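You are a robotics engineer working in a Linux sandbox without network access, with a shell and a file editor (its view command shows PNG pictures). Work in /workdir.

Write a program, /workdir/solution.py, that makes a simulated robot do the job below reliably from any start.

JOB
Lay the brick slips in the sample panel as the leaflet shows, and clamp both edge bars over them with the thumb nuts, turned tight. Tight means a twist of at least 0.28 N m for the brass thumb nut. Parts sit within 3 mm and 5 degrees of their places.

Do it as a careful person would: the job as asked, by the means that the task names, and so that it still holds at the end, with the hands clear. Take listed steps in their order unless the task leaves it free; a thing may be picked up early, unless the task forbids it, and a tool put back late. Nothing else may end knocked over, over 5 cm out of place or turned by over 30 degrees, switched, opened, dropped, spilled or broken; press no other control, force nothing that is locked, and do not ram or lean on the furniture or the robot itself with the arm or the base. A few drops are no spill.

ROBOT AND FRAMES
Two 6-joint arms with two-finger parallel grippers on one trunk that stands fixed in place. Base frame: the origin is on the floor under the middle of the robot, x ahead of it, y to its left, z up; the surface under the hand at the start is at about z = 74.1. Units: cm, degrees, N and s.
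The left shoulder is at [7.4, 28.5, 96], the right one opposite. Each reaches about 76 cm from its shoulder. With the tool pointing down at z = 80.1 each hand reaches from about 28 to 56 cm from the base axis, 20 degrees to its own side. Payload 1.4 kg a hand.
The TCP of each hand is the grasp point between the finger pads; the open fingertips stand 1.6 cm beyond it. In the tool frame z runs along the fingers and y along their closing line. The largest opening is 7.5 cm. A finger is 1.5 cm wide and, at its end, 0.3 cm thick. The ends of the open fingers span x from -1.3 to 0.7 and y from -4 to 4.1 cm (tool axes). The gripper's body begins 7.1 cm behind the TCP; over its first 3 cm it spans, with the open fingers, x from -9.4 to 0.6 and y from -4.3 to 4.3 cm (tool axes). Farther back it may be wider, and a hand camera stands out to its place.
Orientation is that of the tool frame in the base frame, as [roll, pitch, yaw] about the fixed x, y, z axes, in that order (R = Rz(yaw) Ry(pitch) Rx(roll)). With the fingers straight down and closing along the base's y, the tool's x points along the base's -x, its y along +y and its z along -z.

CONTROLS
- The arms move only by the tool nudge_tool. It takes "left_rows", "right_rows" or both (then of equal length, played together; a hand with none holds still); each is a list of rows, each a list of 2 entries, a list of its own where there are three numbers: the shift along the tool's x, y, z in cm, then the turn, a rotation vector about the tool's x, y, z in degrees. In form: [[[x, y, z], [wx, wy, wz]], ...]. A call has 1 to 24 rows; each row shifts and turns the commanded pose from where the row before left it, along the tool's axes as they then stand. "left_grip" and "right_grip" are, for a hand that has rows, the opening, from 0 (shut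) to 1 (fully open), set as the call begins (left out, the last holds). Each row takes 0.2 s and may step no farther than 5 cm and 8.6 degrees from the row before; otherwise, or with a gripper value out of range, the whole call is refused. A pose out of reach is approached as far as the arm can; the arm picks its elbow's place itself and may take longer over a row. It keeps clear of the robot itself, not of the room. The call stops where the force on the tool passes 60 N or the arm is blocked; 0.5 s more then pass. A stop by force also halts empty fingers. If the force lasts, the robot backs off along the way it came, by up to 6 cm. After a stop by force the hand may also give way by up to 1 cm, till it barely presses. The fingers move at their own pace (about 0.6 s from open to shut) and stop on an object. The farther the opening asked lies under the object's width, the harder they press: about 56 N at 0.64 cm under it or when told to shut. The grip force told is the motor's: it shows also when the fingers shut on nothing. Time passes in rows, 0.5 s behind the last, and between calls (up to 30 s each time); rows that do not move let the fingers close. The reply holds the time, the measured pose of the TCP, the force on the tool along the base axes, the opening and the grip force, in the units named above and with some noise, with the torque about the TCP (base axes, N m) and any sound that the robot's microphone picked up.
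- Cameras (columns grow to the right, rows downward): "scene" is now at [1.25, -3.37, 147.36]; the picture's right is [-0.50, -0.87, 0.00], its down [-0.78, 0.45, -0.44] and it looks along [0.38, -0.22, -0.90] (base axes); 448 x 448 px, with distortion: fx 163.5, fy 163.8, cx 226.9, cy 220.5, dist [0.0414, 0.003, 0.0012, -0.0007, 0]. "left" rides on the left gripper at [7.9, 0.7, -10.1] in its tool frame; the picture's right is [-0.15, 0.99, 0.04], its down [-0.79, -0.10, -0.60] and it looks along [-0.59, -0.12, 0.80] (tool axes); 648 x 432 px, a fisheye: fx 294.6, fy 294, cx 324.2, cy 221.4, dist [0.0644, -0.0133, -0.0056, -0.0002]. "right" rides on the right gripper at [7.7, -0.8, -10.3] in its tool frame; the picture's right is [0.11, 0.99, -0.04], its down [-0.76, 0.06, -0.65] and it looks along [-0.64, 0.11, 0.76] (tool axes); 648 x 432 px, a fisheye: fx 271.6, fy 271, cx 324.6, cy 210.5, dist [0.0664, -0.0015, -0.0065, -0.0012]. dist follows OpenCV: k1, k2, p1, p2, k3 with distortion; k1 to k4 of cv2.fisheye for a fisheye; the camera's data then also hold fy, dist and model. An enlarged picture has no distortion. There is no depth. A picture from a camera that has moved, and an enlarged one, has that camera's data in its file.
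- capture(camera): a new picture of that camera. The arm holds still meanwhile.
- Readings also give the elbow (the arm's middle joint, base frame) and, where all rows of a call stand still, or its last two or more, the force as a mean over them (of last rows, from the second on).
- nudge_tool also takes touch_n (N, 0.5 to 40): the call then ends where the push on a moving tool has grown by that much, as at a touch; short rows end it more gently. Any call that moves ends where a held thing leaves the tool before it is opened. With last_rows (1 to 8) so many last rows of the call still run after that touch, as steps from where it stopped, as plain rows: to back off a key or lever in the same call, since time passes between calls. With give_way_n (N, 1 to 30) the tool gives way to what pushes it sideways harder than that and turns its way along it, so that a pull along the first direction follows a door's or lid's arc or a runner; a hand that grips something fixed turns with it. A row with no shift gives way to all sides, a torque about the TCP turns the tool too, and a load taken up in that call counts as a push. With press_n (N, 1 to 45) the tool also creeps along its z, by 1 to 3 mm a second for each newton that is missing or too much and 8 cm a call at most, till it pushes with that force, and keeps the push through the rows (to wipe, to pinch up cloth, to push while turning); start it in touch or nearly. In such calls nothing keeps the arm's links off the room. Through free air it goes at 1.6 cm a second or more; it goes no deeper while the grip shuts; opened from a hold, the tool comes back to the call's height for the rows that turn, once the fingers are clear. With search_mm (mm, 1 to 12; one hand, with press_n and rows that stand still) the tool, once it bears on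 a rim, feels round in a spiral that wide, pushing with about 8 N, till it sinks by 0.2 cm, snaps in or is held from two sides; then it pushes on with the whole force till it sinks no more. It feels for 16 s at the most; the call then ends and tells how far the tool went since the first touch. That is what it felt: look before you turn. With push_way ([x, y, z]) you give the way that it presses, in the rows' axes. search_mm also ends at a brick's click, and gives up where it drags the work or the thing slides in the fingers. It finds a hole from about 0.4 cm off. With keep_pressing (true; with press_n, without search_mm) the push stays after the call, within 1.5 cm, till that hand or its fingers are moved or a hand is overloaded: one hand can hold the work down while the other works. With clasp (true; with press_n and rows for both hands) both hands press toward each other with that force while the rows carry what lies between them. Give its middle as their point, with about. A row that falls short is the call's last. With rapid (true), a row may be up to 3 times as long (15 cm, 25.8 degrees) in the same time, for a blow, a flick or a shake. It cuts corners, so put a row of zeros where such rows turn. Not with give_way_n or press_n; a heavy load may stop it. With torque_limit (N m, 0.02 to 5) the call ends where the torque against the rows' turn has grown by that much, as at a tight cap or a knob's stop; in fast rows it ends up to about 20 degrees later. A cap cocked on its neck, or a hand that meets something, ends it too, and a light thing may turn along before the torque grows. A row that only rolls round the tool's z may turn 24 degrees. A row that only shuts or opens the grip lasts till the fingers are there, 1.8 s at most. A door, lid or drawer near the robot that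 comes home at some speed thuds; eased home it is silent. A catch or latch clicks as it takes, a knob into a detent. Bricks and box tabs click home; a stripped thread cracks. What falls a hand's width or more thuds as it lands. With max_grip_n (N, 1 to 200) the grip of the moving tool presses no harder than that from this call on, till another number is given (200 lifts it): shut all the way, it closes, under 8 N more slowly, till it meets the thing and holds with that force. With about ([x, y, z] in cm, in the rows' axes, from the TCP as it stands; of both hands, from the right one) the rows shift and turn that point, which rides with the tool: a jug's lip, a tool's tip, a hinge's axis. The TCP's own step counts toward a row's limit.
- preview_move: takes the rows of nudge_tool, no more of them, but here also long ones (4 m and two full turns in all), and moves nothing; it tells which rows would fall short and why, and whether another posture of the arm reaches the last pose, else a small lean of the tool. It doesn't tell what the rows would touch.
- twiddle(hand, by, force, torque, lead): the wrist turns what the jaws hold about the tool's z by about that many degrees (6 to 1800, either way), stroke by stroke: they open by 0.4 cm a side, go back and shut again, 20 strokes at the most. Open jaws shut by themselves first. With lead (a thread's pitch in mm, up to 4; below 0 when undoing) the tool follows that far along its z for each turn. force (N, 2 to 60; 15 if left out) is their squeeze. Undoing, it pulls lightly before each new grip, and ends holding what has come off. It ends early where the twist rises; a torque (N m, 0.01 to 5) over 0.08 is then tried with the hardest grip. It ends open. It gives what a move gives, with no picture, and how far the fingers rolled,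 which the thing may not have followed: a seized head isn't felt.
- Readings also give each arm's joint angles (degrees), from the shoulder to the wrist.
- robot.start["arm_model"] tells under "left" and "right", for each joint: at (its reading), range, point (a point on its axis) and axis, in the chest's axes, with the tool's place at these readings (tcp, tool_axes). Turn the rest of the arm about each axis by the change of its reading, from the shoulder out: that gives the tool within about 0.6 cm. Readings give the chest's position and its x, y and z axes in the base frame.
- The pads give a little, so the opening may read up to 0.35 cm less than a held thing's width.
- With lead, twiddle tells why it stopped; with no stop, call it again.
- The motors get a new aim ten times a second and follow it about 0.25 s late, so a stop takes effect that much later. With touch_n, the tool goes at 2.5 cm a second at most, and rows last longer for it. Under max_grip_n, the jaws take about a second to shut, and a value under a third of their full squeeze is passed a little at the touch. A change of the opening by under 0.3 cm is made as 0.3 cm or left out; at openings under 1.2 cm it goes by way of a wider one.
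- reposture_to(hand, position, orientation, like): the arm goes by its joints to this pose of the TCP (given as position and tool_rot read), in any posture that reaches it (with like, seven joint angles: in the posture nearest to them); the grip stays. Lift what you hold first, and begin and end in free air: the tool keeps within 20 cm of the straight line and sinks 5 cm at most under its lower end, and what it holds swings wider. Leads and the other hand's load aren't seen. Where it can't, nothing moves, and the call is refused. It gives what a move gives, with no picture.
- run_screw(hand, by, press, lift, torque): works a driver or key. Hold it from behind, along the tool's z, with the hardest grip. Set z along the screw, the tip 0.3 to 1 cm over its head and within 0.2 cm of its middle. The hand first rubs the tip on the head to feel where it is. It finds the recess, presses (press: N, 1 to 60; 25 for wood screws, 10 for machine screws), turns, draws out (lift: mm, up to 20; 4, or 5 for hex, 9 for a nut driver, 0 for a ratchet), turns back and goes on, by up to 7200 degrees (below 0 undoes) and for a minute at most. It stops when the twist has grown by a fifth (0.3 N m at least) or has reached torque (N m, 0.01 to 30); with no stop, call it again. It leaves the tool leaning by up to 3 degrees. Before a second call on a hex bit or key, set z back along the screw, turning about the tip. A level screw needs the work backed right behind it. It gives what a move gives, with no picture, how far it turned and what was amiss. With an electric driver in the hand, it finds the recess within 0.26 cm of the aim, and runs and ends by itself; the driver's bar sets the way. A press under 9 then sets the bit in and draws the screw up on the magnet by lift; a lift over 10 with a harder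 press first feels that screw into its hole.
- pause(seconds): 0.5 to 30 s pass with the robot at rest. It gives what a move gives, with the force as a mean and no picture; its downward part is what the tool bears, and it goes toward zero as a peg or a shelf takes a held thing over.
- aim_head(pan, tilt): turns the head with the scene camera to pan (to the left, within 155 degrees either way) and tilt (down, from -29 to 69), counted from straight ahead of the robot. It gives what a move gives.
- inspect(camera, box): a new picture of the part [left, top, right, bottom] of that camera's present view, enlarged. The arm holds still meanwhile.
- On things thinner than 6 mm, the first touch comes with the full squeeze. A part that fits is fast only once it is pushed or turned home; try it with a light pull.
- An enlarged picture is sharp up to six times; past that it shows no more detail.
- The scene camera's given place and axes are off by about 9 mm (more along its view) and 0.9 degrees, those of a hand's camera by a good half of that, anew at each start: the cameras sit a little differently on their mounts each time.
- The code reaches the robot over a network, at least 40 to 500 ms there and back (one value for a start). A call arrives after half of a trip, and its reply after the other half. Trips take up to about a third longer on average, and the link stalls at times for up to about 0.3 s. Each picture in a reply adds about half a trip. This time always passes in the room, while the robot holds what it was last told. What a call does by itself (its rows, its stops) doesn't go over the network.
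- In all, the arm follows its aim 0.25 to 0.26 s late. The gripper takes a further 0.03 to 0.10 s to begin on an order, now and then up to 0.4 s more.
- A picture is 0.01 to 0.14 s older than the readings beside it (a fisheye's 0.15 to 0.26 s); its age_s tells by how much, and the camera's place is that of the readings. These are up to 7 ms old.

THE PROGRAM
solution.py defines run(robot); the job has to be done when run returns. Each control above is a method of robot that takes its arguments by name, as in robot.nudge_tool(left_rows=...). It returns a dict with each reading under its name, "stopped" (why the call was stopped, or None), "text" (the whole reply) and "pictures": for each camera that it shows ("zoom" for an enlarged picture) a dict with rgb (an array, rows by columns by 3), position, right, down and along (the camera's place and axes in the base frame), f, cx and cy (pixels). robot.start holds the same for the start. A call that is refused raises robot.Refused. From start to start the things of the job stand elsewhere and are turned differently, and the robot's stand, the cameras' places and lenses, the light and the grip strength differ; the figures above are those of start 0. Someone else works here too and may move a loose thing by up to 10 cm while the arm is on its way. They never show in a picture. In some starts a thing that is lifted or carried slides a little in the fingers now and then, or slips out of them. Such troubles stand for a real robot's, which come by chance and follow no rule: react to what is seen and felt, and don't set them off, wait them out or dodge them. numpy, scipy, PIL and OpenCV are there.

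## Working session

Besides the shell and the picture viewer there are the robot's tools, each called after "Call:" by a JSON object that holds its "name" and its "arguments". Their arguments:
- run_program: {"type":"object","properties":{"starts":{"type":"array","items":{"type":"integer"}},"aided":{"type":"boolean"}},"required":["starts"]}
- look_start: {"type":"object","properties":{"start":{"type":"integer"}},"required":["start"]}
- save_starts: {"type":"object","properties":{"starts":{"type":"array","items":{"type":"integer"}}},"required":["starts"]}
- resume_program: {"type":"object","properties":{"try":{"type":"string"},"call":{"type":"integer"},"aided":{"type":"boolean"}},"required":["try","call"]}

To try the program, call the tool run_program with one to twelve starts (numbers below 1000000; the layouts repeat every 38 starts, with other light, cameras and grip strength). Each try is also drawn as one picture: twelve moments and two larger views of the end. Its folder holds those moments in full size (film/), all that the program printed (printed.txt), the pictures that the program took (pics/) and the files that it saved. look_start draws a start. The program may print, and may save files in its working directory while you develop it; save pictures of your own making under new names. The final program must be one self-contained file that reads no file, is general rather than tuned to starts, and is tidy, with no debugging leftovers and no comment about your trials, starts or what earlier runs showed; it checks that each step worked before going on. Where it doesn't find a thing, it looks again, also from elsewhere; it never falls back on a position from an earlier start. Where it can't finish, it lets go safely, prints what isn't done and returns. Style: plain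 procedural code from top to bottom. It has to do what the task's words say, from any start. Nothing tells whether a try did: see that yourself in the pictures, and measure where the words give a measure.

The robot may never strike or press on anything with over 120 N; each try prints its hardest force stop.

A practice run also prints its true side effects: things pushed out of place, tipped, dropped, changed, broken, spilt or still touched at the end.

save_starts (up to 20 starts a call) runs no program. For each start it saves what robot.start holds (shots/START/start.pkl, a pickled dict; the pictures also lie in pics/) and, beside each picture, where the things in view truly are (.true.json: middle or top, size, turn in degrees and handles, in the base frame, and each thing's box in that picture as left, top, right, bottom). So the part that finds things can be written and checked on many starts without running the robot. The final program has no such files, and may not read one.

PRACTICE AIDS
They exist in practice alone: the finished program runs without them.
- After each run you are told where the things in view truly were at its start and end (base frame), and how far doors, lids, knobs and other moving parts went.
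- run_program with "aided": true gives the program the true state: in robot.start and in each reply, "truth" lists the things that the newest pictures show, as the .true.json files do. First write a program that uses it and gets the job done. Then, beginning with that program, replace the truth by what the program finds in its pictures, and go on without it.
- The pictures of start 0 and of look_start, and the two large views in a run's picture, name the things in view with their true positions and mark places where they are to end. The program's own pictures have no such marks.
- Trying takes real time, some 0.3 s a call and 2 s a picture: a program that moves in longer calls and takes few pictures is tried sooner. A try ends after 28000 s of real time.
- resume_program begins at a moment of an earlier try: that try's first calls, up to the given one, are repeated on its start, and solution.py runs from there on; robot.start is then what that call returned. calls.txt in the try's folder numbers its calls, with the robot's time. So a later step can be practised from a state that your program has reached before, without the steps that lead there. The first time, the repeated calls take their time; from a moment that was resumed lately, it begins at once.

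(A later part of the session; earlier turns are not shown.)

```bash
cd /workdir; cat src/a_geom.py src/b_vision.py
```

```text
"""Lays the brick slips in the sample panel and clamps the edge bars with the thumb nuts.

The head camera finds the panel and the parts. Each arm is then calibrated on the panel with its
own camera, which also guides every grip and every placing and checks the result.
Units are cm and degrees; a pose is a 4 x 4 matrix. A part's own frame lies in the middle of its
underside, with x along its length.
"""
from contextlib import suppress

import cv2
import numpy as np
from scipy.optimize import least_squares
from scipy.spatial.transform import Rotation

# The kit at scale 1. Its true scale is measured.
SIZE = {"yellow slip": (19.4, 5.7, 1.5), "red slip": (19.4, 5.7, 1.5), "half slip": (9.2, 5.7, 1.5),
        "edge bar": (20.0, 3.8, 1.0), "thumb nut": (2.6, 2.6, 1.5),
        "panel": (45.2, 20.8, 1.86), "rail": (2.32, 20.8, 2.6)}
RAIL_X, STUD_X, POCKET_RIM, POCKET_PLAY = 21.46, 21.2, 1.6, 0.14
# A nut's knurled head stands on a collar: the collar's radius and height, and the height of the head's middle.
COLLAR_RADIUS, COLLAR_HEIGHT, NUT_HEAD = 0.78, 0.5, 1.0
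# The leaflet's steps in their order: part, place on the panel, turn.
SEATS = ([("yellow slip", (x, 0, 1.1), 0) for x in (-10.2, 10.2)]
         + [("red slip", (0, y, 1.1), 0) for y in (-6.7, 6.7)]
         + [("half slip", (x, y, 1.1), 0) for x in (-15.3, 15.3) for y in (-6.7, 6.7)]
         + [("edge bar", (x, 0, 2.6), 90) for x in (-STUD_X, STUD_X)]
         + [("thumb nut", (x, 0, 3.6), 0) for x in (-STUD_X, STUD_X)])
KINDS = list(dict.fromkeys(kind for kind, _, _ in SEATS))

# The robot.
ROUGH_TABLE_HEIGHT = 74.1  # only a first guess: the head camera measures it
SIDE = {"left": 1, "right": -1}
JOINT_RANGE = np.array([[-148, 173], [-37, 118], [2, 175], [-88, 88], [2, 178], [-118, 118]])
WRIST_TO_TCP = np.array([4.4, 0, 16.63])
FINGERTIP = np.array([0, 0, 1.6])
FULL_OPENING = 7.5
BASE_PLAY = 0.14
PAD_GIVE = 0.04
JOINT_DRAG = np.array([0.18, 0.52, 0.1, 0.23, 0.21, 0.33])
JOINT_GIVE = np.degrees(1 / np.array([80, 80, 80, 10, 10, 10]))  # degrees for each N m
DOWN = np.diag([-1.0, 1.0, -1.0, 1.0])

# What is known of the room and of each arm; run() fills both.
world = {}
arms = {}


class Trouble(Exception):
    """A step did not work."""


# ---------------------------------------------------------------- geometry

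def pose(place=(0, 0, 0), turn=(0, 0, 0)):
    """Poses from places and rotation vectors."""
    place, turn = np.broadcast_arrays(np.asarray(place, float), np.asarray(turn, float))
    T = np.zeros(place.shape[:-1] + (4, 4))
    T[..., :3, :3] = Rotation.from_rotvec(np.radians(turn.reshape(-1, 3))).as_matrix().reshape(place.shape + (3,))
    T[..., :3, 3] = place
    T[..., 3, 3] = 1
    return T


def xyz(x=0, y=0, z=0):
    return np.stack(np.broadcast_arrays(x, y, z), -1).astype(float)


def inv(T):
    return np.linalg.inv(T)


def length(v):
    return np.linalg.norm(v, axis=-1)


def apply(T, points):
    """Points carried by one pose, or by each of many."""
    return np.asarray(points, float) @ np.swapaxes(T[..., :3, :3], -1, -2) + (T[..., None, :3, 3] if T.ndim > 2 else T[:3, 3])


def turn_of(T):
    return Rotation.from_matrix(T[..., :3, :3].reshape(-1, 3, 3)).as_rotvec(degrees=True).reshape(T.shape[:-2] + (3,))


def slant(T):
    return np.degrees(np.arccos(np.minimum(np.abs(T[..., 2, 2]), 1)))


def gap(A, B):
    """The shift and the turn that lead from A to B, along the outer axes."""
    return np.concatenate([B[..., :3, 3] - A[..., :3, 3], turn_of(B @ inv(A))], -1)


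def is_within(miss, across, height, turn):
    return length(miss[:2]) < across and abs(miss[2]) < height and length(miss[3:]) < turn


def stepped(T, step):
    """T after a shift and a turn as gap() gives them."""
    return pose(T[..., :3, 3] + step[..., :3], step[..., 3:]) @ pose(-T[..., :3, 3]) @ T


def raised(T, by):
    return pose(xyz(z=by)) @ T


def size_of(kind):
    return np.array(SIZE[kind]) * world["scale"]


def corners(kind, margin=0.0):
    """The corners of a part's box: four below, then four on top."""
    x, y, z = size_of(kind) * [0.5, 0.5, 1] + [margin, margin, 0]
    return np.array([(a * x, b * y, c * z) for c in (0, 1) for a, b in ((-1, -1), (1, -1), (1, 1), (-1, 1))])


def stance(tip):
    """A nut that rests tipped over by this angle, with the middle of its head over the origin."""
    radius, _, height = np.multiply(SIZE["thumb nut"], (0.5, 0.5, 1))
    profile = np.array([(COLLAR_RADIUS, 0, 0), (radius, 0, COLLAR_HEIGHT), (radius, 0, height)]) * world["scale"]
    T = pose(turn=(0, tip, 0)) @ pose((0, 0, -NUT_HEAD * world["scale"]))
    return raised(T, -apply(T, profile)[:, 2].min())


def tipping(T):
    """How far a part is tipped over, to the nearest quarter turn."""
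    return 90 * round(np.degrees(np.arccos(np.clip(T[2, 2], -1, 1))) / 90)


def ground_under(T):
    """The level pose on which a part rests in its stance."""
    head, ahead = xyz(z=NUT_HEAD * world["scale"]), T[:3, :3] @ stance(tipping(T))[0, :3]
    return pose(apply(T, head) - apply(stance(tipping(T)), head), xyz(z=np.degrees(np.arctan2(ahead[1], ahead[0]))))


def seat_pose(seat):
    """A seat in the panel's frame."""
    _, place, turn = SEATS[seat]
    return pose(np.array(place) * world["scale"], (0, 0, turn))


def open_seats(kind):
    return [seat for seat in range(len(SEATS)) if SEATS[seat][0] == kind and seat not in world["seated"]]


def loose_parts(kind):
    return [part for part in world["parts"] if part["kind"] == kind]


def is_missing(kind):
    return len(loose_parts(kind)) < len(open_seats(kind))


def forget(part):
    world["parts"] = [other for other in world["parts"] if other is not part]


def table_height():
    return world["table height"]


# ---------------------------------------------------------------- the arm's kinematics

def shoulder(hand):
    return np.array([6.0, 30.0 * SIDE[hand], 96.0])


def link_poses(hand, joints):
    """The poses of the six joints and, last, of the tool."""
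    side = SIDE[hand]
    links = ((shoulder(hand), (0, 0, -side)), ((2, 0, 0), (0, 1, 0)), ((0, 0, 26.4), (0, 1, 0)),
             ((-6, 0, 24.5), (0, 1, 0)), ((0, 0, 7.4), (-side, 0, 0)), ((0, 0, 0), (0, 0, -side)))
    angles = joints - [0, 0, 0, 0, 90, 0]
    chain = [np.eye(4)]
    for i, (offset, axis) in enumerate(links):
        chain.append(chain[-1] @ pose(offset, angles[..., i, None] * axis))
    return chain[1:] + [chain[-1] @ pose(WRIST_TO_TCP)]


def joints_for(hand, T):
    """Joint angles for tool poses, and how much stretch the arm has to spare there."""
    side, R = SIDE[hand], T[..., :3, :3]
    wrist = T[..., :3, 3] - R @ WRIST_TO_TCP - shoulder(hand)
    swing = np.arctan2(wrist[..., 1], wrist[..., 0])
    cos, sin = np.cos(swing), np.sin(swing)
    across = R[..., 1, :] * cos[..., None] - R[..., 0, :] * sin[..., None]
    pitch = np.arctan2(R[..., 0, 2] * cos + R[..., 1, 2] * sin, R[..., 2, 2]) % (2 * np.pi)
    out, up = length(wrist[..., :2]) - 2 - 7.4 * np.sin(pitch), wrist[..., 2] - 7.4 * np.cos(pitch)
    span, upper, fore = np.hypot(out, up), 26.4, np.hypot(24.5, 6)
    bend = np.arccos(np.clip((span ** 2 - upper ** 2 - fore ** 2) / (2 * upper * fore), -1, 1))
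    lean = np.arctan2(out, up) - np.arctan2(fore * np.sin(bend), upper + fore * np.cos(bend))
    elbow = bend + np.arctan2(6, 24.5)
    angles = [-side * swing, lean, elbow, pitch - lean - elbow,
              np.pi / 2 + side * np.arcsin(np.clip(across[..., 2], -1, 1)),
              -side * np.arctan2(across[..., 0], across[..., 1])]
    return np.degrees(np.stack(angles, -1)), upper + fore - span


# An arm's errors: six joint zeros, the sag of three joints, the place and tilt of its foot, and
# the place and tilt of its hand. This is how large each may be.
ERROR_SPREAD = np.array([2, 1.3, 1.3, 2.5, 2.5, 2.5, 0.6, 0.6, 1, 2, 2, 2, 0.6, 0.8, 0.4, 0.3, 0.4, 0.6, 0.6])


def joint_errors(errors, joints):
    upper, fore, wrist = np.moveaxis(np.radians(np.cumsum(joints[..., 1:4], -1)), -1, 0)
    levers = np.stack([26.4 * np.sin(upper), 24.5 * np.sin(fore) - 6 * np.cos(fore), 12 * np.sin(wrist)], -1)
    total = errors[:6] + np.zeros_like(joints)
    total[..., 1:4] += errors[6:9] * np.cumsum(levers[..., ::-1], -1)[..., ::-1] / 30
    return total


def end_errors(hand, errors):
    foot = pose(shoulder(hand) + errors[9:12], xyz(*errors[12:14])) @ pose(-shoulder(hand))
    return foot, pose(errors[14:17], xyz(*errors[17:19]))


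def true_pose(hand, errors, joints):
    """Where the fingers are when the joints read so."""
    foot, tool = end_errors(hand, errors)
    return foot @ link_poses(hand, joints + joint_errors(errors, joints))[-1] @ tool


def readings_for(hand, T):
    """What the joints have to read for the fingers to be at T, and the stretch to spare."""
    errors = arms[hand]["errors"]
    foot, tool = end_errors(hand, errors)
    joints, spare = joints_for(hand, inv(foot) @ T @ inv(tool))
    return joints - joint_errors(errors, joints - joint_errors(errors, joints)), spare


# ---------------------------------------------------------------- pictures

# How the picture is expected to change across an edge, outward, in the channels of channels().
ANY, DARKER, SHADED, LIGHTER, COLDER = (0, 0, 0), (-1, 0, 0), (-1, 0.5, 0), (1, 0, 0), (0, -1, -0.5)


def channels(rgb):
    """Log brightness, red against blue, and red against green."""
    log = np.log(cv2.GaussianBlur(rgb.astype(np.float32), (0, 0), 0.7) + 30)
    return np.dstack([log @ np.float32([0.3, 0.55, 0.15]), log[..., 0] - log[..., 2], 1.5 * (log[..., 0] - log[..., 1])])


def prepared(picture):
    """A picture with its camera's stated pose, its channels and a mask of the usable pixels."""
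    camera = pose(picture["position"])
    camera[:3, :3] = Rotation.from_matrix(np.transpose([picture["right"], picture["down"], picture["along"]])).as_matrix()
    return dict(picture, camera=camera, channels=channels(picture["rgb"]), usable=np.ones(picture["rgb"].shape[:2], np.uint8))


def project(picture, points):
    """The pixels at which points of the room are seen."""
    x, y, z = np.moveaxis(apply(inv(picture["camera"]), points), -1, 0)
    if picture.get("model") == "fisheye":
        radius = np.hypot(x, y) + 1e-9
        angle = np.minimum(np.arctan2(radius, z), 1.45)
        gain = angle * np.polyval([*picture["dist"][3::-1], 1], angle ** 2) / radius
    else:
        gain = 1 / np.maximum(z, 1e-3)
    return np.stack([picture["cx"] + picture["f"] * gain * x, picture["cy"] + picture.get("fy", picture["f"]) * gain * y], -1)


def sample(image, pixels):
    """An image's values at a two-dimensional array of pixels; zero outside."""
    return cv2.remap(image, pixels.astype(np.float32), None, cv2.INTER_LINEAR)


def blot(picture, points, margin):
    """Takes what a convex body hides out of the usable pixels."""
    hull = cv2.convexHull(np.int32(np.round(np.clip(project(picture, points), -3000, 3000))))
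    cv2.fillConvexPoly(picture["usable"], hull, 0)
    cv2.polylines(picture["usable"], [hull], True, 0, 2 * margin + 1)


# ---------------------------------------------------------------- edge models
# A model is an array with a row for each edge point: its place, the edge's direction, the outward
# direction, the change expected across it, and the group (0 or 1) that it is scored in.

def line(start, end, outward, change, group, spacing=0.6):
    start, end = np.array(start, float), np.array(end, float)
    count = max(1, round(length(end - start) / spacing))
    share = (np.arange(count)[:, None] + 0.5) / count
    rest = np.r_[(end - start) / length(end - start), outward, change, group]
    return np.c_[start + share * (end - start), np.tile(rest, (count, 1))]


def circle(middle, radius, outward, change, group, count):
    angle = np.arange(count) * 2 * np.pi / count
    spoke = xyz(np.cos(angle), np.sin(angle))
    return np.c_[middle + radius * spoke, xyz(-np.sin(angle), np.cos(angle)), outward * spoke,
                 np.tile(np.r_[change, group], (count, 1))]


def box_edges(kind, eye, outline=ANY, with_foot=False):
    """The top edges of a box. A side that faces the eye shows in shade, and may show its foot."""
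    box, rows = corners(kind), []
    for i in range(4):
        start, end, spacing = box[4 + i], box[4 + (i + 1) % 4], 0.35 if i % 2 else 0.6
        outward = np.cross(end - start, (0, 0, 1)) / length(end - start)
        facing = (eye - start) @ outward / abs(eye[2] - start[2])
        rows.append(line(start, end, outward, SHADED if facing > 0.07 else outline, i % 2, spacing))
        if with_foot and facing > 0.18:
            along, rounding = (end - start) / length(end - start), 0.035 * (xyz(z=1) - outward)
            rows += [line(box[i] + rounding, box[(i + 1) % 4] + rounding, outward, ANY, i % 2, 2 * spacing),
                     line(box[i], start, -along, ANY, 1 - i % 2, 0.15 / min(facing, 0.7)),
                     line(box[(i + 1) % 4], end, along, ANY, 1 - i % 2, 0.15 / min(facing, 0.7))]
    return np.vstack(rows)


def nut_edges(eye, hole=DARKER):
    """A nut from any side: the outline of its knurled head, and its hole and collar as far as they show."""
    radius, _, height = size_of("thumb nut") * [0.5, 0.5, 1]
    collar, neck = COLLAR_RADIUS * world["scale"], COLLAR_HEIGHT * world["scale"]
    toward, slope = xyz(*eye[:2]) / length(eye[:2]), eye[2] / length(eye)

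    def arc(z, size, near, group, count):
        ring = circle((0, 0, z), size, 1, ANY, group, count)
        return ring[(ring[:, 6:9] @ toward > 0) == near]

    def flanks(low, high, size, group):
        outs = [way * np.cross(toward, (0, 0, 1)) for way in (-1, 1)]
        return [line(size * out + (0, 0, low), size * out + (0, 0, high), out, ANY, group, 0.3) for out in outs]

    rows = [arc(height, 0.93 * radius, eye[2] < height, 0, 28), arc(neck, 0.95 * radius, eye[2] > neck, 0, 20),
            *flanks(neck, 0.9 * height, 0.97 * radius, 0)]
    if abs(slope) > 0.2:
        rows.append(circle((0, 0, height * (slope > 0)), 0.3 * radius, -1, hole, slope > 0, 14))
    if slope < 0.2:
        rows += [arc(0, collar, True, 1, 20), *flanks(0, neck, collar, 1)]
    if slope < 0:
        rows.append(arc(neck, collar, True, 1, 20))
    return np.vstack(rows)


def part_edges(kind, eye, loose):
    if kind == "thumb nut":
        return nut_edges(eye)
    rows, scale = [box_edges(kind, eye, ANY, loose)], world["scale"]
    if kind == "edge bar":
        rows += [circle(xyz(x, 0, 0.95) * scale, radius * scale, -1, ANY, 1, 10)
                 for x, radius in ((-7, 0.39), (0, 0.49), (7, 0.39))]
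    return np.vstack(rows)


def carried(edges, T):
    turned = [edges[:, i:i + 3] @ T[:3, :3].T for i in (3, 6)]
    return np.c_[apply(T, edges[:, :3]), turned[0], turned[1], edges[:, 9:]]


def in_sight(points, eye, low, high):
    """Which points a box between two corners does not hide from the eye."""
    low, high = (np.array([low, high])[:, None] - eye) / (points - eye + 1e-9)
    enter, leave = np.minimum(low, high).max(1), np.maximum(low, high).min(1)
    return (enter > leave) | (enter > 1) | (leave < 0)


def unhidden(edges, eye, solids):
    """The edge points that none of the solids, given as (kind, pose), hides from the eye."""
    for kind, T in solids:
        box = corners(kind, 0.12)
        edges = edges[in_sight(apply(inv(T), edges[:, :3]), apply(inv(T), eye), box[0], box[6] + (0, 0, 0.1))]
    return edges


def panel_solids():
    """The rails and the parts that are in place, in the panel's frame."""
    rails = [("rail", pose((way * RAIL_X * world["scale"], 0, 0))) for way in (-1, 1)]
    return rails + [(SEATS[seat][0], T) for seat, T in world["seated"].items()]


def panel_edges(eye):
    """The edges of the panel as far as it is built."""
    scale, rows = world["scale"], []
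    for seat, (kind, place, _) in enumerate(SEATS[:8]):
        rim = corners(kind, POCKET_PLAY * scale)[:4] + xyz(*place[:2], POCKET_RIM) * scale
        for i in range(4):
            start, end = rim[i], rim[(i + 1) % 4]
            inward = np.cross((0, 0, 1), end - start) / length(end - start)
            if seat not in world["seated"] and (eye - start) @ inward > -0.8 * (eye[2] - start[2]):
                rows.append(line(start, end, inward, DARKER, i % 2, 0.7 if i % 2 else 1.2))
    border = box_edges("panel", eye)
    rows.append(border[border[:, 12] == 0][::2])
    solids = panel_solids()
    rows = [unhidden(np.vstack(rows), eye, solids)]
    for i, (kind, T) in enumerate(solids):
        if kind != "thumb nut":
            edges = carried(box_edges(kind, apply(inv(T), eye), COLDER if kind == "rail" else ANY), T)
            edges[:, 12] = np.abs(edges[:, 4]) > 0.7
            rows.append(unhidden(edges[::2] if kind == "rail" else edges, eye, solids[:i] + solids[i + 1:]))
    return np.vstack(rows)


def finger_edges(_eye):
    """The outline of the open fingers, in the tool's frame."""
    outer = [(0.7, 3.95, 0.98), (0.7, 4.11, 0.04), (0.7, 4.3, -1), (0.7, 4.6, -2.05), (0.7, 5.03, -3.09), (0.7, 5.48, -4.14)]
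    inner = [(-0.88, 3.75, 0.8), (-1.9, 3.75, -0.4), (-2.51, 3.75, -1.4), (-3.08, 3.75, -2.4), (-3.82, 3.75, -3.4)]
    tip = [(0.33, 4.0, 1.62), (0.33, 4.08, 1.62)]
    rows = []
    for mirror in ((1, -1, 1), (1, 1, 1)):
        for points, outward, spacing in ((outer, (0, 1, 0), 0.3), (inner, (0, -1, 0), 0.4), (tip, (0, 0, 1), 0.02)):
            points = np.multiply(points, mirror)
            rows += [line(a, b, np.multiply(outward, mirror), LIGHTER, mirror[1] > 0, spacing) for a, b in zip(points, points[1:])]
    return np.vstack(rows)


# ---------------------------------------------------------------- fitting a model to a picture

def edge_pixels(picture, T, edges, pivot):
    """Each edge point's pixel, its outward normal there, and how far along that normal it goes
    for each cm and degree that the model moves about the pivot."""
    pixels = project(picture, apply(T, edges[:, :3]))
    rate = np.stack([(project(picture, apply(T, edges[:, :3] + 1e-3 * axis)) - pixels) / 1e-3 for axis in np.eye(3)], -1)
    along = np.einsum("nij,nj->ni", rate, edges[:, 3:6])
    normal = along[:, ::-1] * [1, -1] / (length(along)[:, None] + 1e-9)
    normal *= np.sign(np.einsum("ni,nij,nj->n", normal, rate, edges[:, 6:9]))[:, None]
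    shift = np.einsum("ni,nij->nj", normal, rate)
    return pixels, normal, np.c_[shift, np.radians(np.cross(edges[:, :3] - pivot, shift))]


def edges_near(picture, pixels, normal, change, reach, tint):
    """Offsets and strengths of the strongest image edges along each normal, and where the
    search line is in view."""
    steps = np.arange(-reach - 2, reach + 3)
    track = pixels[:, None] + steps[:, None] * normal[:, None]
    beside = normal[:, None, ::-1] * [1.5, -1.5]
    profile = sum(sample(picture["channels"], track + i * beside) for i in (-1, 0, 1))
    slope = (profile[:, 2:] - profile[:, :-2]) / 6
    agreement = (slope * change[:, None]).sum(2)
    size = np.where(change[:, :1] != 0, np.maximum(agreement, 0), length(slope) * np.where(agreement >= 0, 1, 0.2))
    usable = (sample(picture["usable"], track - beside) & sample(picture["usable"], track + beside)) > 0
    usable = usable[:, :-4] & usable[:, 4:]
    before, here, after = size[:, :-2], size[:, 1:-1], size[:, 2:]
    peak = (here > before) & (here >= after) & usable
    strength = peak * here ** 2 / (here ** 2 + 0.012 ** 2) * (0.6 + 0.4 * here / (here + 0.05))
    if tint is not None:
        strength *= 0.1 + 0.9 / (1 + (length(profile[:, :-4, 1:] / 3 - tint) / 0.2) ** 6)
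    offset = np.where(peak, steps[2:-2] + 0.5 * (before - after) / np.minimum(before - 2 * here + after, -1e-9), 1e3)
    best = np.argsort(-strength, 1)[:, :6]
    return np.take_along_axis(offset, best, 1), np.take_along_axis(strength, best, 1), usable


def search_step(rate, offset, strength, so_far, width):
    """A narrowing random search for the move that lays the most model points on image edges."""
    random = np.random.default_rng(0)
    moves, step, spread = np.zeros((1, 6)), 1.2 * width, length(rate)
    grid = np.arange(-64, 65, dtype=np.float32)
    while step * np.median(spread) > 1:
        moves = np.r_[moves, moves[random.integers(len(moves), size=1000)] + step * random.normal(size=(1000, 6))]
        slack = np.maximum(0.6 * step * spread, 2.4)[:, None, None]
        worth = (strength[:, None] * np.maximum(0, 1 - np.abs(grid[:, None] - offset[:, None]) / slack)).max(2)
        cell = np.clip(moves @ rate.T + 64.5, 0, 128).astype(int) + len(grid) * np.arange(len(rate))
        score = worth.ravel()[cell].mean(1) - 0.002 * ((moves + so_far) ** 2).sum(1)
        moves, step = moves[np.argsort(-score)[:30]], 0.55 * step
    return moves[0]


def fit(picture, guess, model, spread, pivot=(0, 0, 0), tint=None):
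    """Lays an edge model on a picture. model(eye) gives its edges, and spread how far the guess
    may be off along and about its own axes; tint is the colour to be found inside the edges. Gives
    the pose and a score from 0 to 1: the share of the edges in view that were found, in the worse
    of the two groups."""
    pivot, spread = np.array(pivot, float), np.array(spread, float)
    move, T, eye = np.zeros(6), guess, picture["camera"][:3, 3]
    for width, slacks in ((1, (4, 3)), (0.3, (3, 2, 1.5)), (0.08, (2, 1.5)), (0, (1.5, 1, 1)), (0, (1, 1))):
        edges = model(apply(inv(T), eye))
        edges = edges[in_sight(apply(T, edges[:, :3]), eye, *TRUNK_PLATE)]
        if len(edges) < 8:
            return guess, 0.0
        pixels, normal, rate = edge_pixels(picture, T, edges, pivot)
        rate = rate * spread
        reach = int(4 + width * min(56, 3 * np.percentile(length(rate), 90)))
        offset, strength, usable = edges_near(picture, pixels, normal, edges[:, 9:12], reach, tint)
        keep = usable.any(1)
        if keep.sum() < 8:
            return guess, 0.0
        rate, offset, strength = rate[keep], offset[keep], strength[keep]
        step, rows = search_step(rate, offset, strength, move, width), np.arange(len(rate))
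        for slack in slacks:
            miss = offset - (rate @ step)[:, None]
            nearest = (strength * np.exp(-0.5 * (miss / (slack + 0.5)) ** 2)).argmax(1)
            miss = miss[rows, nearest]
            weight = strength[rows, nearest] * np.exp(-0.5 * (miss / slack) ** 2)
            step = step + np.linalg.solve(rate.T @ (rate * weight[:, None]) + np.eye(6), rate.T @ (weight * miss) - move - step)
        move = move + step
        T = guess @ pose(pivot + (move * spread)[:3], (move * spread)[3:]) @ pose(-pivot)
    in_view, group = usable[keep, reach], edges[keep, 12]
    return T, min(weight[in_view & (group == i)].sum() / max((in_view & (group == i)).sum(), 6) for i in (0, 1))


def top_pixels(picture, kind, T):
    face = corners(kind)[6] * xyz(*np.meshgrid(np.linspace(-0.9, 0.9, 15), np.linspace(-0.8, 0.8, 7)), 1)
    return project(picture, apply(T, face))


def top_colour(picture, kind, T):
    """The median of the channels over a part's top."""
    pixels = top_pixels(picture, kind, T)
    seen = sample(picture["channels"], pixels)[sample(picture["usable"], pixels) > 0]
    return np.median(seen, 0) if len(seen) else np.zeros(3)


def fit_part(picture, kind, guess, spread, pivot=None, loose=True):
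    """A nut on its rim lets light through its hole. One that is upside down shows faint edges, but a very dark hole."""
    pivot = xyz(z=size_of(kind)[2]) if pivot is None else pivot
    if kind != "thumb nut":
        return fit(picture, guess, lambda eye: part_edges(kind, eye, loose), spread, pivot, top_colour(picture, kind, guess)[1:])
    if tipping(guess) == 0:
        return fit(picture, guess, nut_edges, (*spread[:3], 0.5, 0.5, 0), pivot)
    if tipping(guess) == 90:
        return fit(picture, guess, lambda eye: nut_edges(eye, ANY), (0.15, *spread[:2], 6, 0.5, 0), pivot)
    T, score = fit(picture, guess, nut_edges, (*spread[:2], 0.06, 0.5, 0.5, 0), pivot)
    rings = np.array([circle((0, 0, 0), radius, 1, ANY, 0, 12)[:, :3] for radius in (0.15, 0.56)])
    hole, collar = sample(picture["channels"], project(picture, apply(T, rings)))[..., 0].mean(1)
    return T, score + np.clip(collar - hole - 0.3, -0.3, 0.15)
```

```bash
cd /workdir; cat src/c_survey.py src/g_main.py
```

```text
# ---------------------------------------------------------------- finding things

FAR_ABOVE = np.array([1, 0, 1e3])
MAP_BORDER = 80
CLUTTER_HEIGHT = 5.5
LOOKS = {"yellow slip": "yellow", "red slip": "red", "half slip": "red", "edge bar": "grey", "thumb nut": "brass"}
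# What a part must show at least: its weakest side, its fit, the share of it in view and the share in its colour.
SIGNS = {"yellow slip": (0.03, 0.35, 0.65, 0.9), "red slip": (0.03, 0.35, 0.65, 0.95), "half slip": (0.25, 0.5, 0.75, 0.9),
         "edge bar": (0.03, 0.58, 0.65, 0.7), "thumb nut": (0.03, 0.62, 0.9, 0.15)}


def plan_view(pictures):
    """Joins pictures taken from one place into one that looks straight down. At the height of
    the parts' tops it has two pixels to each cell of the map."""
    eye, cell, level = pictures[0]["camera"][:3, 3], MAP_CELL / 2, table_height() + 1.4
    points = xyz(*np.indices(2 * np.array(MAP_SHAPE))) * cell + (*MAP_CORNER, level)
    rgb, usable = np.zeros(points.shape, np.uint8), np.zeros(points.shape[:2], np.uint8)
    for picture in pictures:
        pixels = project(picture, points)
        seen = sample(cv2.erode(picture["usable"], disc(2), borderValue=0), pixels) > 0
        rgb[seen], usable[seen] = sample(picture["rgb"], pixels)[seen], 1
    cy, cx = (eye[:2] - MAP_CORNER) / cell
    view = prepared(dict(rgb=rgb, position=eye, right=(0, 1, 0), down=(1, 0, 0), along=(0, 0, -1),
                         f=(eye[2] - level) / cell, cx=cx, cy=cy))
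    view["usable"] = cv2.erode(usable, disc(3))
    blot(view, TRUNK, 5)
    return view


def edge_maps(view):
    """Maps of how clear an edge there is, for normals 15 degrees apart."""
    slope, maps = np.stack(np.gradient(view["channels"], axis=(0, 1)), -1), []
    for angle in np.radians(np.arange(0, 180, 15)):
        across, along = length(slope @ (np.cos(angle), np.sin(angle))), length(slope @ (np.sin(angle), -np.cos(angle)))
        clear = np.where(view["usable"], across ** 2 / (across ** 2 + 4 * along ** 2 + 0.02 ** 2), 0.2)
        maps.append(np.pad(cv2.GaussianBlur(np.float32(clear), (0, 0), 1.2)[::2, ::2], MAP_BORDER))
    return maps


def best_places(maps, edges, turns, where=True, least=0.0):
    """Tries a flat edge model all over the map. Gives the poses where it matches, the best first.
    Even the weakest of its four sides has to be clearer than least."""
    best, best_turn = np.zeros((2, *MAP_SHAPE))
    normals = np.degrees(np.arctan2(edges[:, 7], edges[:, 6]))
    sides = np.round(normals / 90).astype(int) % 4
    for turn in turns:
        clear = np.zeros((4, *MAP_SHAPE), np.float32)
        cells = np.round(apply(pose(turn=(0, 0, turn)), edges[:, :3]) / MAP_CELL).astype(int) + MAP_BORDER
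        for (x, y, _), normal, side in zip(cells, normals, sides):
            clear[side] += maps[round((normal + turn) / 15) % 12][x:x + MAP_SHAPE[0], y:y + MAP_SHAPE[1]]
        clear /= np.bincount(sides)[:, None, None]
        score = clear.mean(0) * (clear.min(0) > least) * where
        best, best_turn = np.maximum(best, score), np.where(score > best, turn, best_turn)
    peak = (best == cv2.dilate(best, disc(5))) & (best > 0)
    return pose(xyz(*map_points()[peak].T, table_height()), xyz(z=best_turn[peak]))[np.argsort(-best[peak])]


def head_view(robot):
    """The table as the head camera sees it, from a row of enlarged pictures."""
    lens, pictures = robot.start["pictures"]["scene"], []
    width = int(0.84 * lens["f"])
    top = int(lens["cy"] - 0.42 * width)
    for left in np.linspace(0, lens["rgb"].shape[1] - width, 4).astype(int).tolist():
        picture = prepared(robot.inspect(camera="scene", box=[left, top, left + width, top + width])["pictures"]["zoom"])
        pictures.append(dict(picture, camera=world["head error"] @ picture["camera"]))
    return plan_view(pictures)


def on_map(view, image):
    """What an image of the view shows at each cell of the table top."""
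    return sample(np.float32(image), project(view, xyz(*np.moveaxis(map_points(), -1, 0), table_height())))


def table_colour(view):
    bare = (on_map(view, view["usable"]) > 0.9) & world["table"] & (world["room"] > 2)
    if bare.sum() < 100:
        raise Trouble("the table is not in sight")
    return np.percentile(on_map(view, view["channels"])[bare], 40, axis=0)


def colours(view):
    """The view's channels against the grey of the panel, whatever the camera's colour cast."""
    return cv2.GaussianBlur(view["channels"], (0, 0), 1) - table_colour(view) + world["table tint"]


def has_colour(kind, colour):
    light, warm, red = np.moveaxis(colour, -1, 0)
    if LOOKS[kind] == "grey":
        return (light < 0) & (np.hypot(warm + 0.04, 1.5 * (red + 0.01)) < 0.1)
    if LOOKS[kind] == "red":
        return (red > 0.07) & (red > 0.62 * warm)
    return (warm > 0.06) & (red < 0.62 * warm)


def guess_panel(maps):
    return best_places(maps, panel_edges(FAR_ABOVE)[::3], np.arange(-180, 0, 2))[0]


def set_scale(scale):
    """A larger kit lies farther from the head camera."""
    world["panel"][:3, 3] = world["head"] + (world["panel"][:3, 3] - world["head"]) * scale / world["scale"]
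    world.update({"scale": scale, "table height": world["panel"][2, 3]})


def find_panel(robot):
    """Finds the panel. That it lies level gives the error of the head camera's axes, and the
    table's rough height gives a rough scale."""
    view = head_view(robot)
    maps, eye, fits = edge_maps(view), view["camera"][:3, 3], []
    for world["scale"] in np.arange(0.88, 1.16, 0.03):
        fits.append((*fit(view, guess_panel(maps), panel_edges, (0.7, 0.7, 1.5, 0.7, 0.7, 1)), world["scale"]))
    panel, score, world["scale"] = max(fits, key=lambda found: found[1])
    if score < 0.4:
        raise Trouble("the panel is not in sight")
    world["table tint"] = table_colour(view) - top_colour(view, "panel", panel)
    error = pose(eye, np.degrees(np.cross(panel[:3, 2], (0, 0, 1)))) @ pose(-eye)
    world.update({"panel": error @ panel, "head": eye, "head error": error})
    set_scale(world["scale"] * (eye[2] - table_height()) / (eye[2] - world["panel"][2, 3]))


def find_leaflets(view):
    """The standing leaflets, each as the four corners of its foot and the two of its ridge."""
    colour, tint = on_map(view, colours(view)), world["table tint"][1:]
    paper = (length(colour[..., 1:] - 0.17 * tint) < 0.36 * length(tint)) & (colour[..., 0] > -0.25)
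    paper &= (on_map(view, view["usable"]) > 0.9) & ~map_patch(apply(world["panel"], corners("panel", 1.2)))
    leaflets = []
    for outline in cv2.findContours(cv2.morphologyEx(np.uint8(paper), cv2.MORPH_OPEN, np.ones((3, 3))), cv2.RETR_EXTERNAL, cv2.CHAIN_APPROX_SIMPLE)[0]:
        hull = MAP_CORNER + MAP_CELL * cv2.approxPolyDP(cv2.convexHull(outline), 2.5, True)[:, 0, ::-1]
        if cv2.contourArea(outline) * MAP_CELL ** 2 > 80 and hull[:, 0].min() > 35:
            sides = np.roll(hull, -1, 0) - hull
            front = np.argmax(sides[:, 1] - 2 * np.abs(sides[:, 0]) - 3 * (hull[:, 0] + sides[:, 0] / 2))
            along = xyz(*sides[front]) / length(sides[front])
            back = np.cross(along, (0, 0, 1)) * np.clip(length(sides[front]), 38, 50)
            profile = np.array([0 * back, 0.46 * back, 0.23 * back + xyz(z=0.63 * length(back))])
            leaflets.append(xyz(*hull[front], table_height()) + np.r_[profile, profile + xyz(*sides[front])])
    return leaflets


def share(view, mask, kind, T):
    """How much of a part's top lies on the mask."""
    return sample(np.float32(mask), top_pixels(view, kind, T)).mean()


def footprint(kind, T, margin=0.0):
    return map_patch(apply(T, corners(kind, margin)))


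def candidates(view, lenience):
    """What has the outline and the colour of a part, as (score, kind, pose), the best first."""
    maps, colour, found = edge_maps(view), colours(view), []
    near = length(map_points() - world["panel"][:2, 3]) < 70
    for kind in filter(is_missing, KINDS):
        least_clear, least_score, least_seen, least_coloured = SIGNS[kind]
        coloured, edges = has_colour(kind, colour) & (view["usable"] > 0), part_edges(kind, FAR_ABOVE, False)
        where = near & (cv2.blur(np.float32(coloured), (13, 13))[::2, ::2] > 0.7 * least_coloured)
        for guess in best_places(maps, edges, np.arange(0, 1 if kind == "thumb nut" else 180, 3), where, least_clear)[:16]:
            T, score = fit(view, guess, lambda _: edges, (0.4, 0.4, 0.5, 0, 0, 2 * (kind != "thumb nut")))
            seen = share(view, view["usable"], kind, T)
            if score + lenience > least_score and seen > least_seen and share(view, coloured, kind, T) > least_coloured * seen:
                found.append((score + 0.3 * seen, kind, T))
    return sorted(found, key=lambda candidate: -candidate[0])


def overlap(part, others, margin=0.0):
    """The share of a part's footprint that lies on others of its colour, given as (kind, pose)."""
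    cells = footprint(part["kind"], part["pose"])
    alike = [footprint(kind, T, margin) for kind, T in others if LOOKS[kind] == LOOKS[part["kind"]]]
    return (cells & np.any(alike, 0)).sum() / max(cells.sum(), 1)


def is_seated(part):
    return overlap(part, [(SEATS[seat][0], world["panel"] @ T) for seat, T in world["seated"].items()], 0.6) > 0.8


def add_part(part):
    """Notes a loose part, if one of its kind is missing and it isn't one that is known already."""
    loose = [(other["kind"], other["pose"]) for other in world["parts"]]
    if is_missing(part["kind"]) and not is_seated(part) and overlap(part, loose) < 0.3:
        world["parts"].append(part)


def covered(view, bodies, margin):
    """The pixels of a view that bodies, given as (kind, pose), cover."""
    rest = dict(view, usable=np.ones_like(view["usable"]))
    for kind, T in bodies:
        blot(rest, apply(T, corners(kind)), margin)
    return rest["usable"] == 0


def note_backdrop(view):
    """Keeps the colours of the table without the loose parts, and of the panel as it is now."""
    backdrop, panel = world.setdefault("backdrop", colours(view)), covered(view, [("panel", world["panel"])], 15)
    backdrop[panel] = colours(view)[panel]
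    backdrop[covered(view, [(part["kind"], part["pose"]) for part in world["parts"]], 4)] = world["table tint"]


def stray_nuts(view):
    """The patches of brass that are not in the backdrop, as candidates: a nut may have tipped or dropped."""
    colour, backdrop = colours(view), world["backdrop"]
    change = length(colour - np.clip(colour, cv2.erode(backdrop, disc(2)), cv2.dilate(backdrop, disc(2))))
    seated = covered(view, [(kind, world["panel"] @ T) for kind, T in panel_solids() if kind == "thumb nut"], 3)
    new = np.float32((change > 0.08) & has_colour("thumb nut", colour) & ~seated & view["usable"])
    _, _, sizes, middles = cv2.connectedComponentsWithStats(np.uint8(cv2.blur(new, (7, 7)) > 0.4))
    found = [(min(area / 5, 5 / area), "thumb nut", pose(xyz(*MAP_CORNER + middle[::-1] * MAP_CELL / 2, table_height())))
             for area, middle in zip(sizes[:, -1] * MAP_CELL ** 2 / 4, middles) if 1 < area < 20]
    return sorted(found, key=lambda candidate: -candidate[0])


def support_under(kind, T):
    """How high the panel holds a part that lies there."""
    return np.percentile(panel_heights()[footprint(kind, T, -0.6)], [20, 80]).mean()


def note_drop(kind, T):
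    """Notes a part under the pose where it left the fingers. The next survey checks that."""
    level, support = ground_under(T), support_under(kind, T)
    add_part({"kind": kind, "pose": raised(level, table_height() + support - level[2, 3]), "perched": support > 0})


def note_parts(view, found):
    """Notes the candidates of a view as loose parts. One that lies on the panel is nearer the camera by its height."""
    for _, kind, T in found:
        support, ray = support_under(kind, T), apply(T, xyz(z=size_of(kind)[2])) - view["camera"][:3, 3]
        add_part({"kind": kind, "pose": pose(ray / ray[2] * (table_height() + support - T[2, 3])) @ T, "perched": support > 0})


def map_table(view):
    """Maps the bare table, and as clutter the leaflets and whatever else is not of the kit."""
    colour, tint = colours(view), world["table tint"][1:]
    smooth = length(np.concatenate(np.gradient(colour, axis=(0, 1)), -1)) < 0.02
    seen = on_map(view, view["usable"]) > 0.9
    bare = seen & (on_map(view, smooth & (colour[..., 1:] @ tint > 0.5 * tint @ tint)) > 0.9)
    panel = footprint("panel", world["panel"], 4)
    kit = np.any([footprint(part["kind"], part["pose"], 2.6) for part in world["parts"]] + [panel], 0)
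    _, labels = cv2.connectedComponents(cv2.morphologyEx(np.uint8(bare | panel), cv2.MORPH_OPEN, disc(3)))
    top = np.uint8(map_patch(map_points()[labels == map_value(labels, world["panel"][:3, 3])]))
    things = cv2.morphologyEx(np.uint8(seen & ~bare & ~kit) & cv2.erode(top, disc(5 / MAP_CELL)), cv2.MORPH_OPEN, disc(2))
    world["table"], world["clutter"] = (bare | kit) & (cv2.erode(top, disc(2)) > 0), CLUTTER_HEIGHT * things
    for leaflet in world["leaflets"]:
        rise = leaflet[2] - leaflet[0]
        height = rise[2] * (1 - np.abs((map_points() - leaflet[2, :2]) @ rise[:2]) / (rise[:2] @ rise[:2]))
        world["clutter"] = np.maximum(world["clutter"], map_patch(leaflet) * height)


def survey(robot):
    """Brings all that is known of the table up to date from the head camera. What is hidden from
    it, or still shows its colour, stays where it was."""
    view = head_view(robot)
    guesses = (world["panel"], guess_panel(edge_maps(view)))
    panel, score = max((fit(view, guess, panel_edges, (0.5, 0.5, 0, 0, 0, 1)) for guess in guesses), key=lambda found: found[1])
    if score > 0.3 and not is_within(gap(world["panel"], panel), 0.3, 1, 0.6):
        world["panel"] = panel
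    world["leaflets"] = find_leaflets(view)
    for leaflet in world["leaflets"]:
        blot(view, leaflet, 3)
    colour = colours(view)
    possible = {kind: has_colour(kind, colour) | (view["usable"] == 0) for kind in KINDS}

    def presence(kind, T):
        return share(view, possible[kind], kind, T) / SIGNS[kind][3]

    world["seated"] = {seat: T for seat, T in world["seated"].items() if presence(SEATS[seat][0], world["panel"] @ T) > 0.25}
    known, world["parts"] = world["parts"], []
    note_parts(view, candidates(view, 0))
    for part in known:
        if presence(part["kind"], part["pose"]) > 0.8:
            add_part(part)
    if world["gauged"] and not world["nuts' turn"]:
        note_backdrop(view)
        world["nuts' turn"] = not any(map(open_seats, KINDS[:-1]))
    if world["nuts' turn"]:
        note_parts(view, stray_nuts(view))
    map_table(view)


# ---------------------------------------------------------------- the job

TRIES = 8
HEAD_AIMS = [(0, 60), (-20, 60), (20, 60), (0, 50), (0, 69), (-40, 60), (40, 60), (-20, 45)]
# Where the hand cameras search, ahead of the robot and beside the panel's middle. The strip
# along the trunk, which the head camera can't see, comes first.
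SEARCH_PLACES = [(19, -12), (19, 12), (19, -38), (19, 38)] + [(x, y) for x in (40, 62) for y in (-38, -12, 12, 38)]


def park_all(robot, but=None):
    for hand in SIDE:
        if hand != but:
            park(robot, hand)


def search(robot, place):
    """Looks for parts round a place on the table with a hand's camera."""
    yaw, back = (a.ravel() for a in np.meshgrid(np.arange(-120, 121, 15), (7, 12, 17)))
    views = tip_pose(place + (0, 0, 17), yaw) @ pose(xyz(back))
    views, back = (a[apply(views, [arms["left"]["mount"][:3, 3]])[:, 0, 0] > 17] for a in (views, back))
    costs = {hand: strain(hand, views) + 0.2 * back + variety(len(views)) for hand in SIDE}
    hand = min(SIDE, key=lambda hand: costs[hand].min())
    if costs[hand].min() < np.inf:
        park_all(robot, but=hand)
        travel(robot, hand, views[costs[hand].argmin()], FULL_OPENING)
        view = plan_view([look(robot, hand)])
        rows, columns = np.indices(view["usable"].shape)
        view["usable"][np.hypot(columns - view["cx"], rows - view["cy"]) > 1.4 * view["f"]] = 0
        for leaflet in world["leaflets"]:
            blot(view, leaflet, 3)
        if world["nuts' turn"]:
            blot(view, np.vstack([apply(world["panel"] @ T, corners(kind, 0.5)) for kind, T in panel_solids()]), 0)
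        note_parts(view, candidates(view, 0.1))


def look_over(robot):
    """Surveys the table, and searches with the hands for what is missing then."""
    map_obstacles()
    park_all(robot)
    survey(robot)
    for x, y in SEARCH_PLACES:
        if world["gauged"] and any(map(is_missing, KINDS)):
            map_obstacles()
            with suppress(Trouble):
                search(robot, xyz(x, y + world["panel"][1, 3], table_height()))


def face_panel(robot):
    map_obstacles()
    park_all(robot)
    pan, tilt = HEAD_AIMS[world["failures"]]
    robot.aim_head(pan=pan, tilt=tilt)
    find_panel(robot)


def calibrate(robot, hand):
    show_panel(robot, hand)
    solve_errors(hand)


def gauge(robot):
    """Measures the kit's scale by shutting the fingers on the slip that is easiest to reach."""
    choices = [(np.inf, None, None, None)]
    for part in world["parts"]:
        if part["kind"].endswith("slip"):
            map_obstacles(part)
            grips, poor = grips_for(part["kind"])
            for hand in SIDE:
                cost = poor + grip_strain(hand, part["pose"] @ grips, FULL_OPENING) + variety(len(grips)) + variety(1)
                choices.append((cost.min() + (part["kind"] == "half slip"), hand, part, grips[cost.argmin()]))
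    cost, hand, part, grip = min(choices, key=lambda choice: choice[0])
    if cost == np.inf:
        raise Trouble("no slip can be reached")
    map_obstacles(part)
    approach(robot, hand, part, grip)
    grasp(robot, hand, part, grip)
    width = arms[hand]["opening"] + PAD_GIVE
    open_and_leave(robot, hand, width + 1)
    park(robot, hand)
    set_scale(width / SIZE[part["kind"]][1])
    for hand in SIDE:
        solve_errors(hand)
    world.update(parts=[], gauged=True)


def best_plan(planner, parts):
    return min((planner(part) + (part,) for part in parts), key=lambda plan: plan[0])


def plan_room(blocked):
    """The move of a neighbour that does most to free a part that can't be reached."""
    plans, parts = [(np.inf,) * 6], world["parts"]
    for other in parts:
        distance = length(other["pose"][:3, 3] - blocked["pose"][:3, 3])
        if other is not blocked and distance < 28:
            cost, *rest = plan_move(other, away_from=blocked)
            forget(other)
            plans.append((cost + distance / 5 + min(plan_move(blocked)[0], plan_slide(blocked)[0], 60), *rest, other))
            world["parts"] = parts
    return min(plans, key=lambda plan: plan[0])


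def advance(robot, kind):
    """Makes the best next move toward seating a part of this kind: takes it if it can be gripped,
    or slides it to where it can (a nut would tip over), or else makes room round it."""
    parts = loose_parts(kind)
    cost, hand, grip, seat, target, part = best_plan(plan_move, parts)
    if cost == np.inf:
        cost, hand, press, shift, part = best_plan(plan_slide, parts)
        if cost < np.inf and kind != "thumb nut":
            map_obstacles(part)
            park_all(robot, but=hand)
            slide(robot, hand, part, press, shift)
            return
        cost, hand, grip, seat, target, part, _ = best_plan(plan_room, parts)
    if cost == np.inf:
        for part in parts:
            forget(part)
        raise Trouble(f"no {kind} can be reached")
    map_obstacles(part)
    park_all(robot, but=hand)
    if not approach(robot, hand, part, grip):
        return
    pick_up(robot, hand, part, grip)
    if seat is None:
        set_down(robot, hand, target)
    elif kind == "thumb nut":
        screw_on(robot, hand, seat)
    else:
        seat_load(robot, hand, seat, target)


def return_to(robot, part, seat):
    """Finishes a part that was left or dropped at its seat."""
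    map_obstacles(part)
    grips, poor = grips_for(part["kind"])
    plans = []
    for hand in SIDE:
        cost, where = seat_strain(hand, part["kind"], [seat], grips)
        cost = cost + poor + variety(len(grips))
        plans.append((cost.min(), hand, where[cost.argmin()][1], grips[cost.argmin()]))
    _, hand, target, grip = min(plans, key=lambda plan: plan[0])
    park_all(robot, but=hand)
    finish_in_place(robot, hand, seat, target, grip)
    forget(part)


def seat_one(robot, kind):
    """Brings one more part of this kind into a seat."""
    seats = open_seats(kind)
    for _ in range(10):
        at_seat = [(part, seat) for part in loose_parts(kind) for seat in seats for turn in same_looks(kind)
                   if is_within(gap(part["pose"], world["panel"] @ seat_pose(seat) @ turn), 0.8, 3, 8)]
        if at_seat and (world["failures"] < 3 or kind == "thumb nut"):
            return_to(robot, *at_seat[0])
        elif loose_parts(kind):
            advance(robot, kind)
        else:
            raise Trouble(f"no loose {kind} is in sight")
        if open_seats(kind) != seats:
            return
    raise Trouble(f"the {kind} gets no nearer to its place")


def free_hand(robot, hand):
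    """After a failed step: takes the hand up and away from the trunk, and puts down what it still holds."""
    arm = arms[hand]
    if arm["load"] and arm["opening"] < 0.5:
        if arm["load"]["kind"] != "thumb nut":
            note_drop(arm["load"]["kind"], hand_pose(hand) @ arm["load"]["pose"])
        arm["load"] = None
    map_obstacles()
    if hand_pose(hand)[2, 3] < TRUNK_ZONE[2]:
        move(robot, hand, lifted(hand, hand_pose(hand)))
        move(robot, hand, lifted(hand, pose(xyz(np.clip(26 - hand_pose(hand)[0, 3], 0, 5))) @ hand_pose(hand)))
    if arm["load"]:
        kind, grip = arm["load"]["kind"], inv(arm["load"]["pose"])
        spots = free_spots(kind) @ arm["load"]["stance"]
        cost = grip_strain(hand, spots @ grip, opening_for(kind)) + 0.05 * length(spots[:, :3, 3] - hand_pose(hand)[:3, 3])
        if not np.isfinite(cost).any():
            raise Trouble(f"there is no room to put the {kind} down")
        set_down(robot, hand, spots[np.argmin(cost + variety(len(cost)))])


def insist(robot, step, *arguments):
    """Does a step. Where it fails, the hands are freed, the table is looked over and it is tried again."""
    for world["failures"] in range(TRIES):
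        try:
            if world["failures"] and "panel" in world:
                for hand in SIDE:
                    free_hand(robot, hand)
                look_over(robot)
            step(robot, *arguments)
            return
        except (Trouble, robot.Refused) as trouble:
            print(f"A step failed: {trouble}.")
    raise Trouble(f"the step failed {TRIES} times")


def run(robot):
    for hand in SIDE:
        arms[hand] = {"push": np.zeros(3), "drag": np.zeros(6), "errors": np.zeros(len(ERROR_SPREAD)), "barred": [], "load": None}
        note(hand, robot.start)
        arms[hand].update(aim=arms[hand]["read"], mount=inv(arms[hand]["read"]) @ prepared(robot.start["pictures"][hand])["camera"])
    world.clear()
    world.update({"scale": 1.0, "table height": ROUGH_TABLE_HEIGHT, "head error": np.eye(4), "parts": [], "seated": {},
                  "gauged": False, "nuts' turn": False, "clutter": np.zeros(MAP_SHAPE), "table": map_points()[..., 0] > 25,
                  "chance": np.random.default_rng(0)})
    try:
        insist(robot, face_panel)
        insist(robot, look_over)
        for hand in SIDE:
            insist(robot, calibrate, hand)
        insist(robot, gauge)
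        for _ in range(2 * len(SEATS)):
            insist(robot, look_over)
            unfinished = [kind for kind in KINDS if open_seats(kind)]
            if not unfinished:
                break
            insist(robot, seat_one, unfinished[0])
    except Trouble as trouble:
        print(f"Giving up: {trouble}.")
        for hand in SIDE:
            with suppress(Trouble, robot.Refused):
                free_hand(robot, hand)
                park(robot, hand)
    undone = [f"{len(open_seats(kind))} x {kind}" for kind in KINDS if open_seats(kind)]
    print("Not done: " + ", ".join(undone) if undone else "The panel is laid and both thumb nuts are tight.")
```

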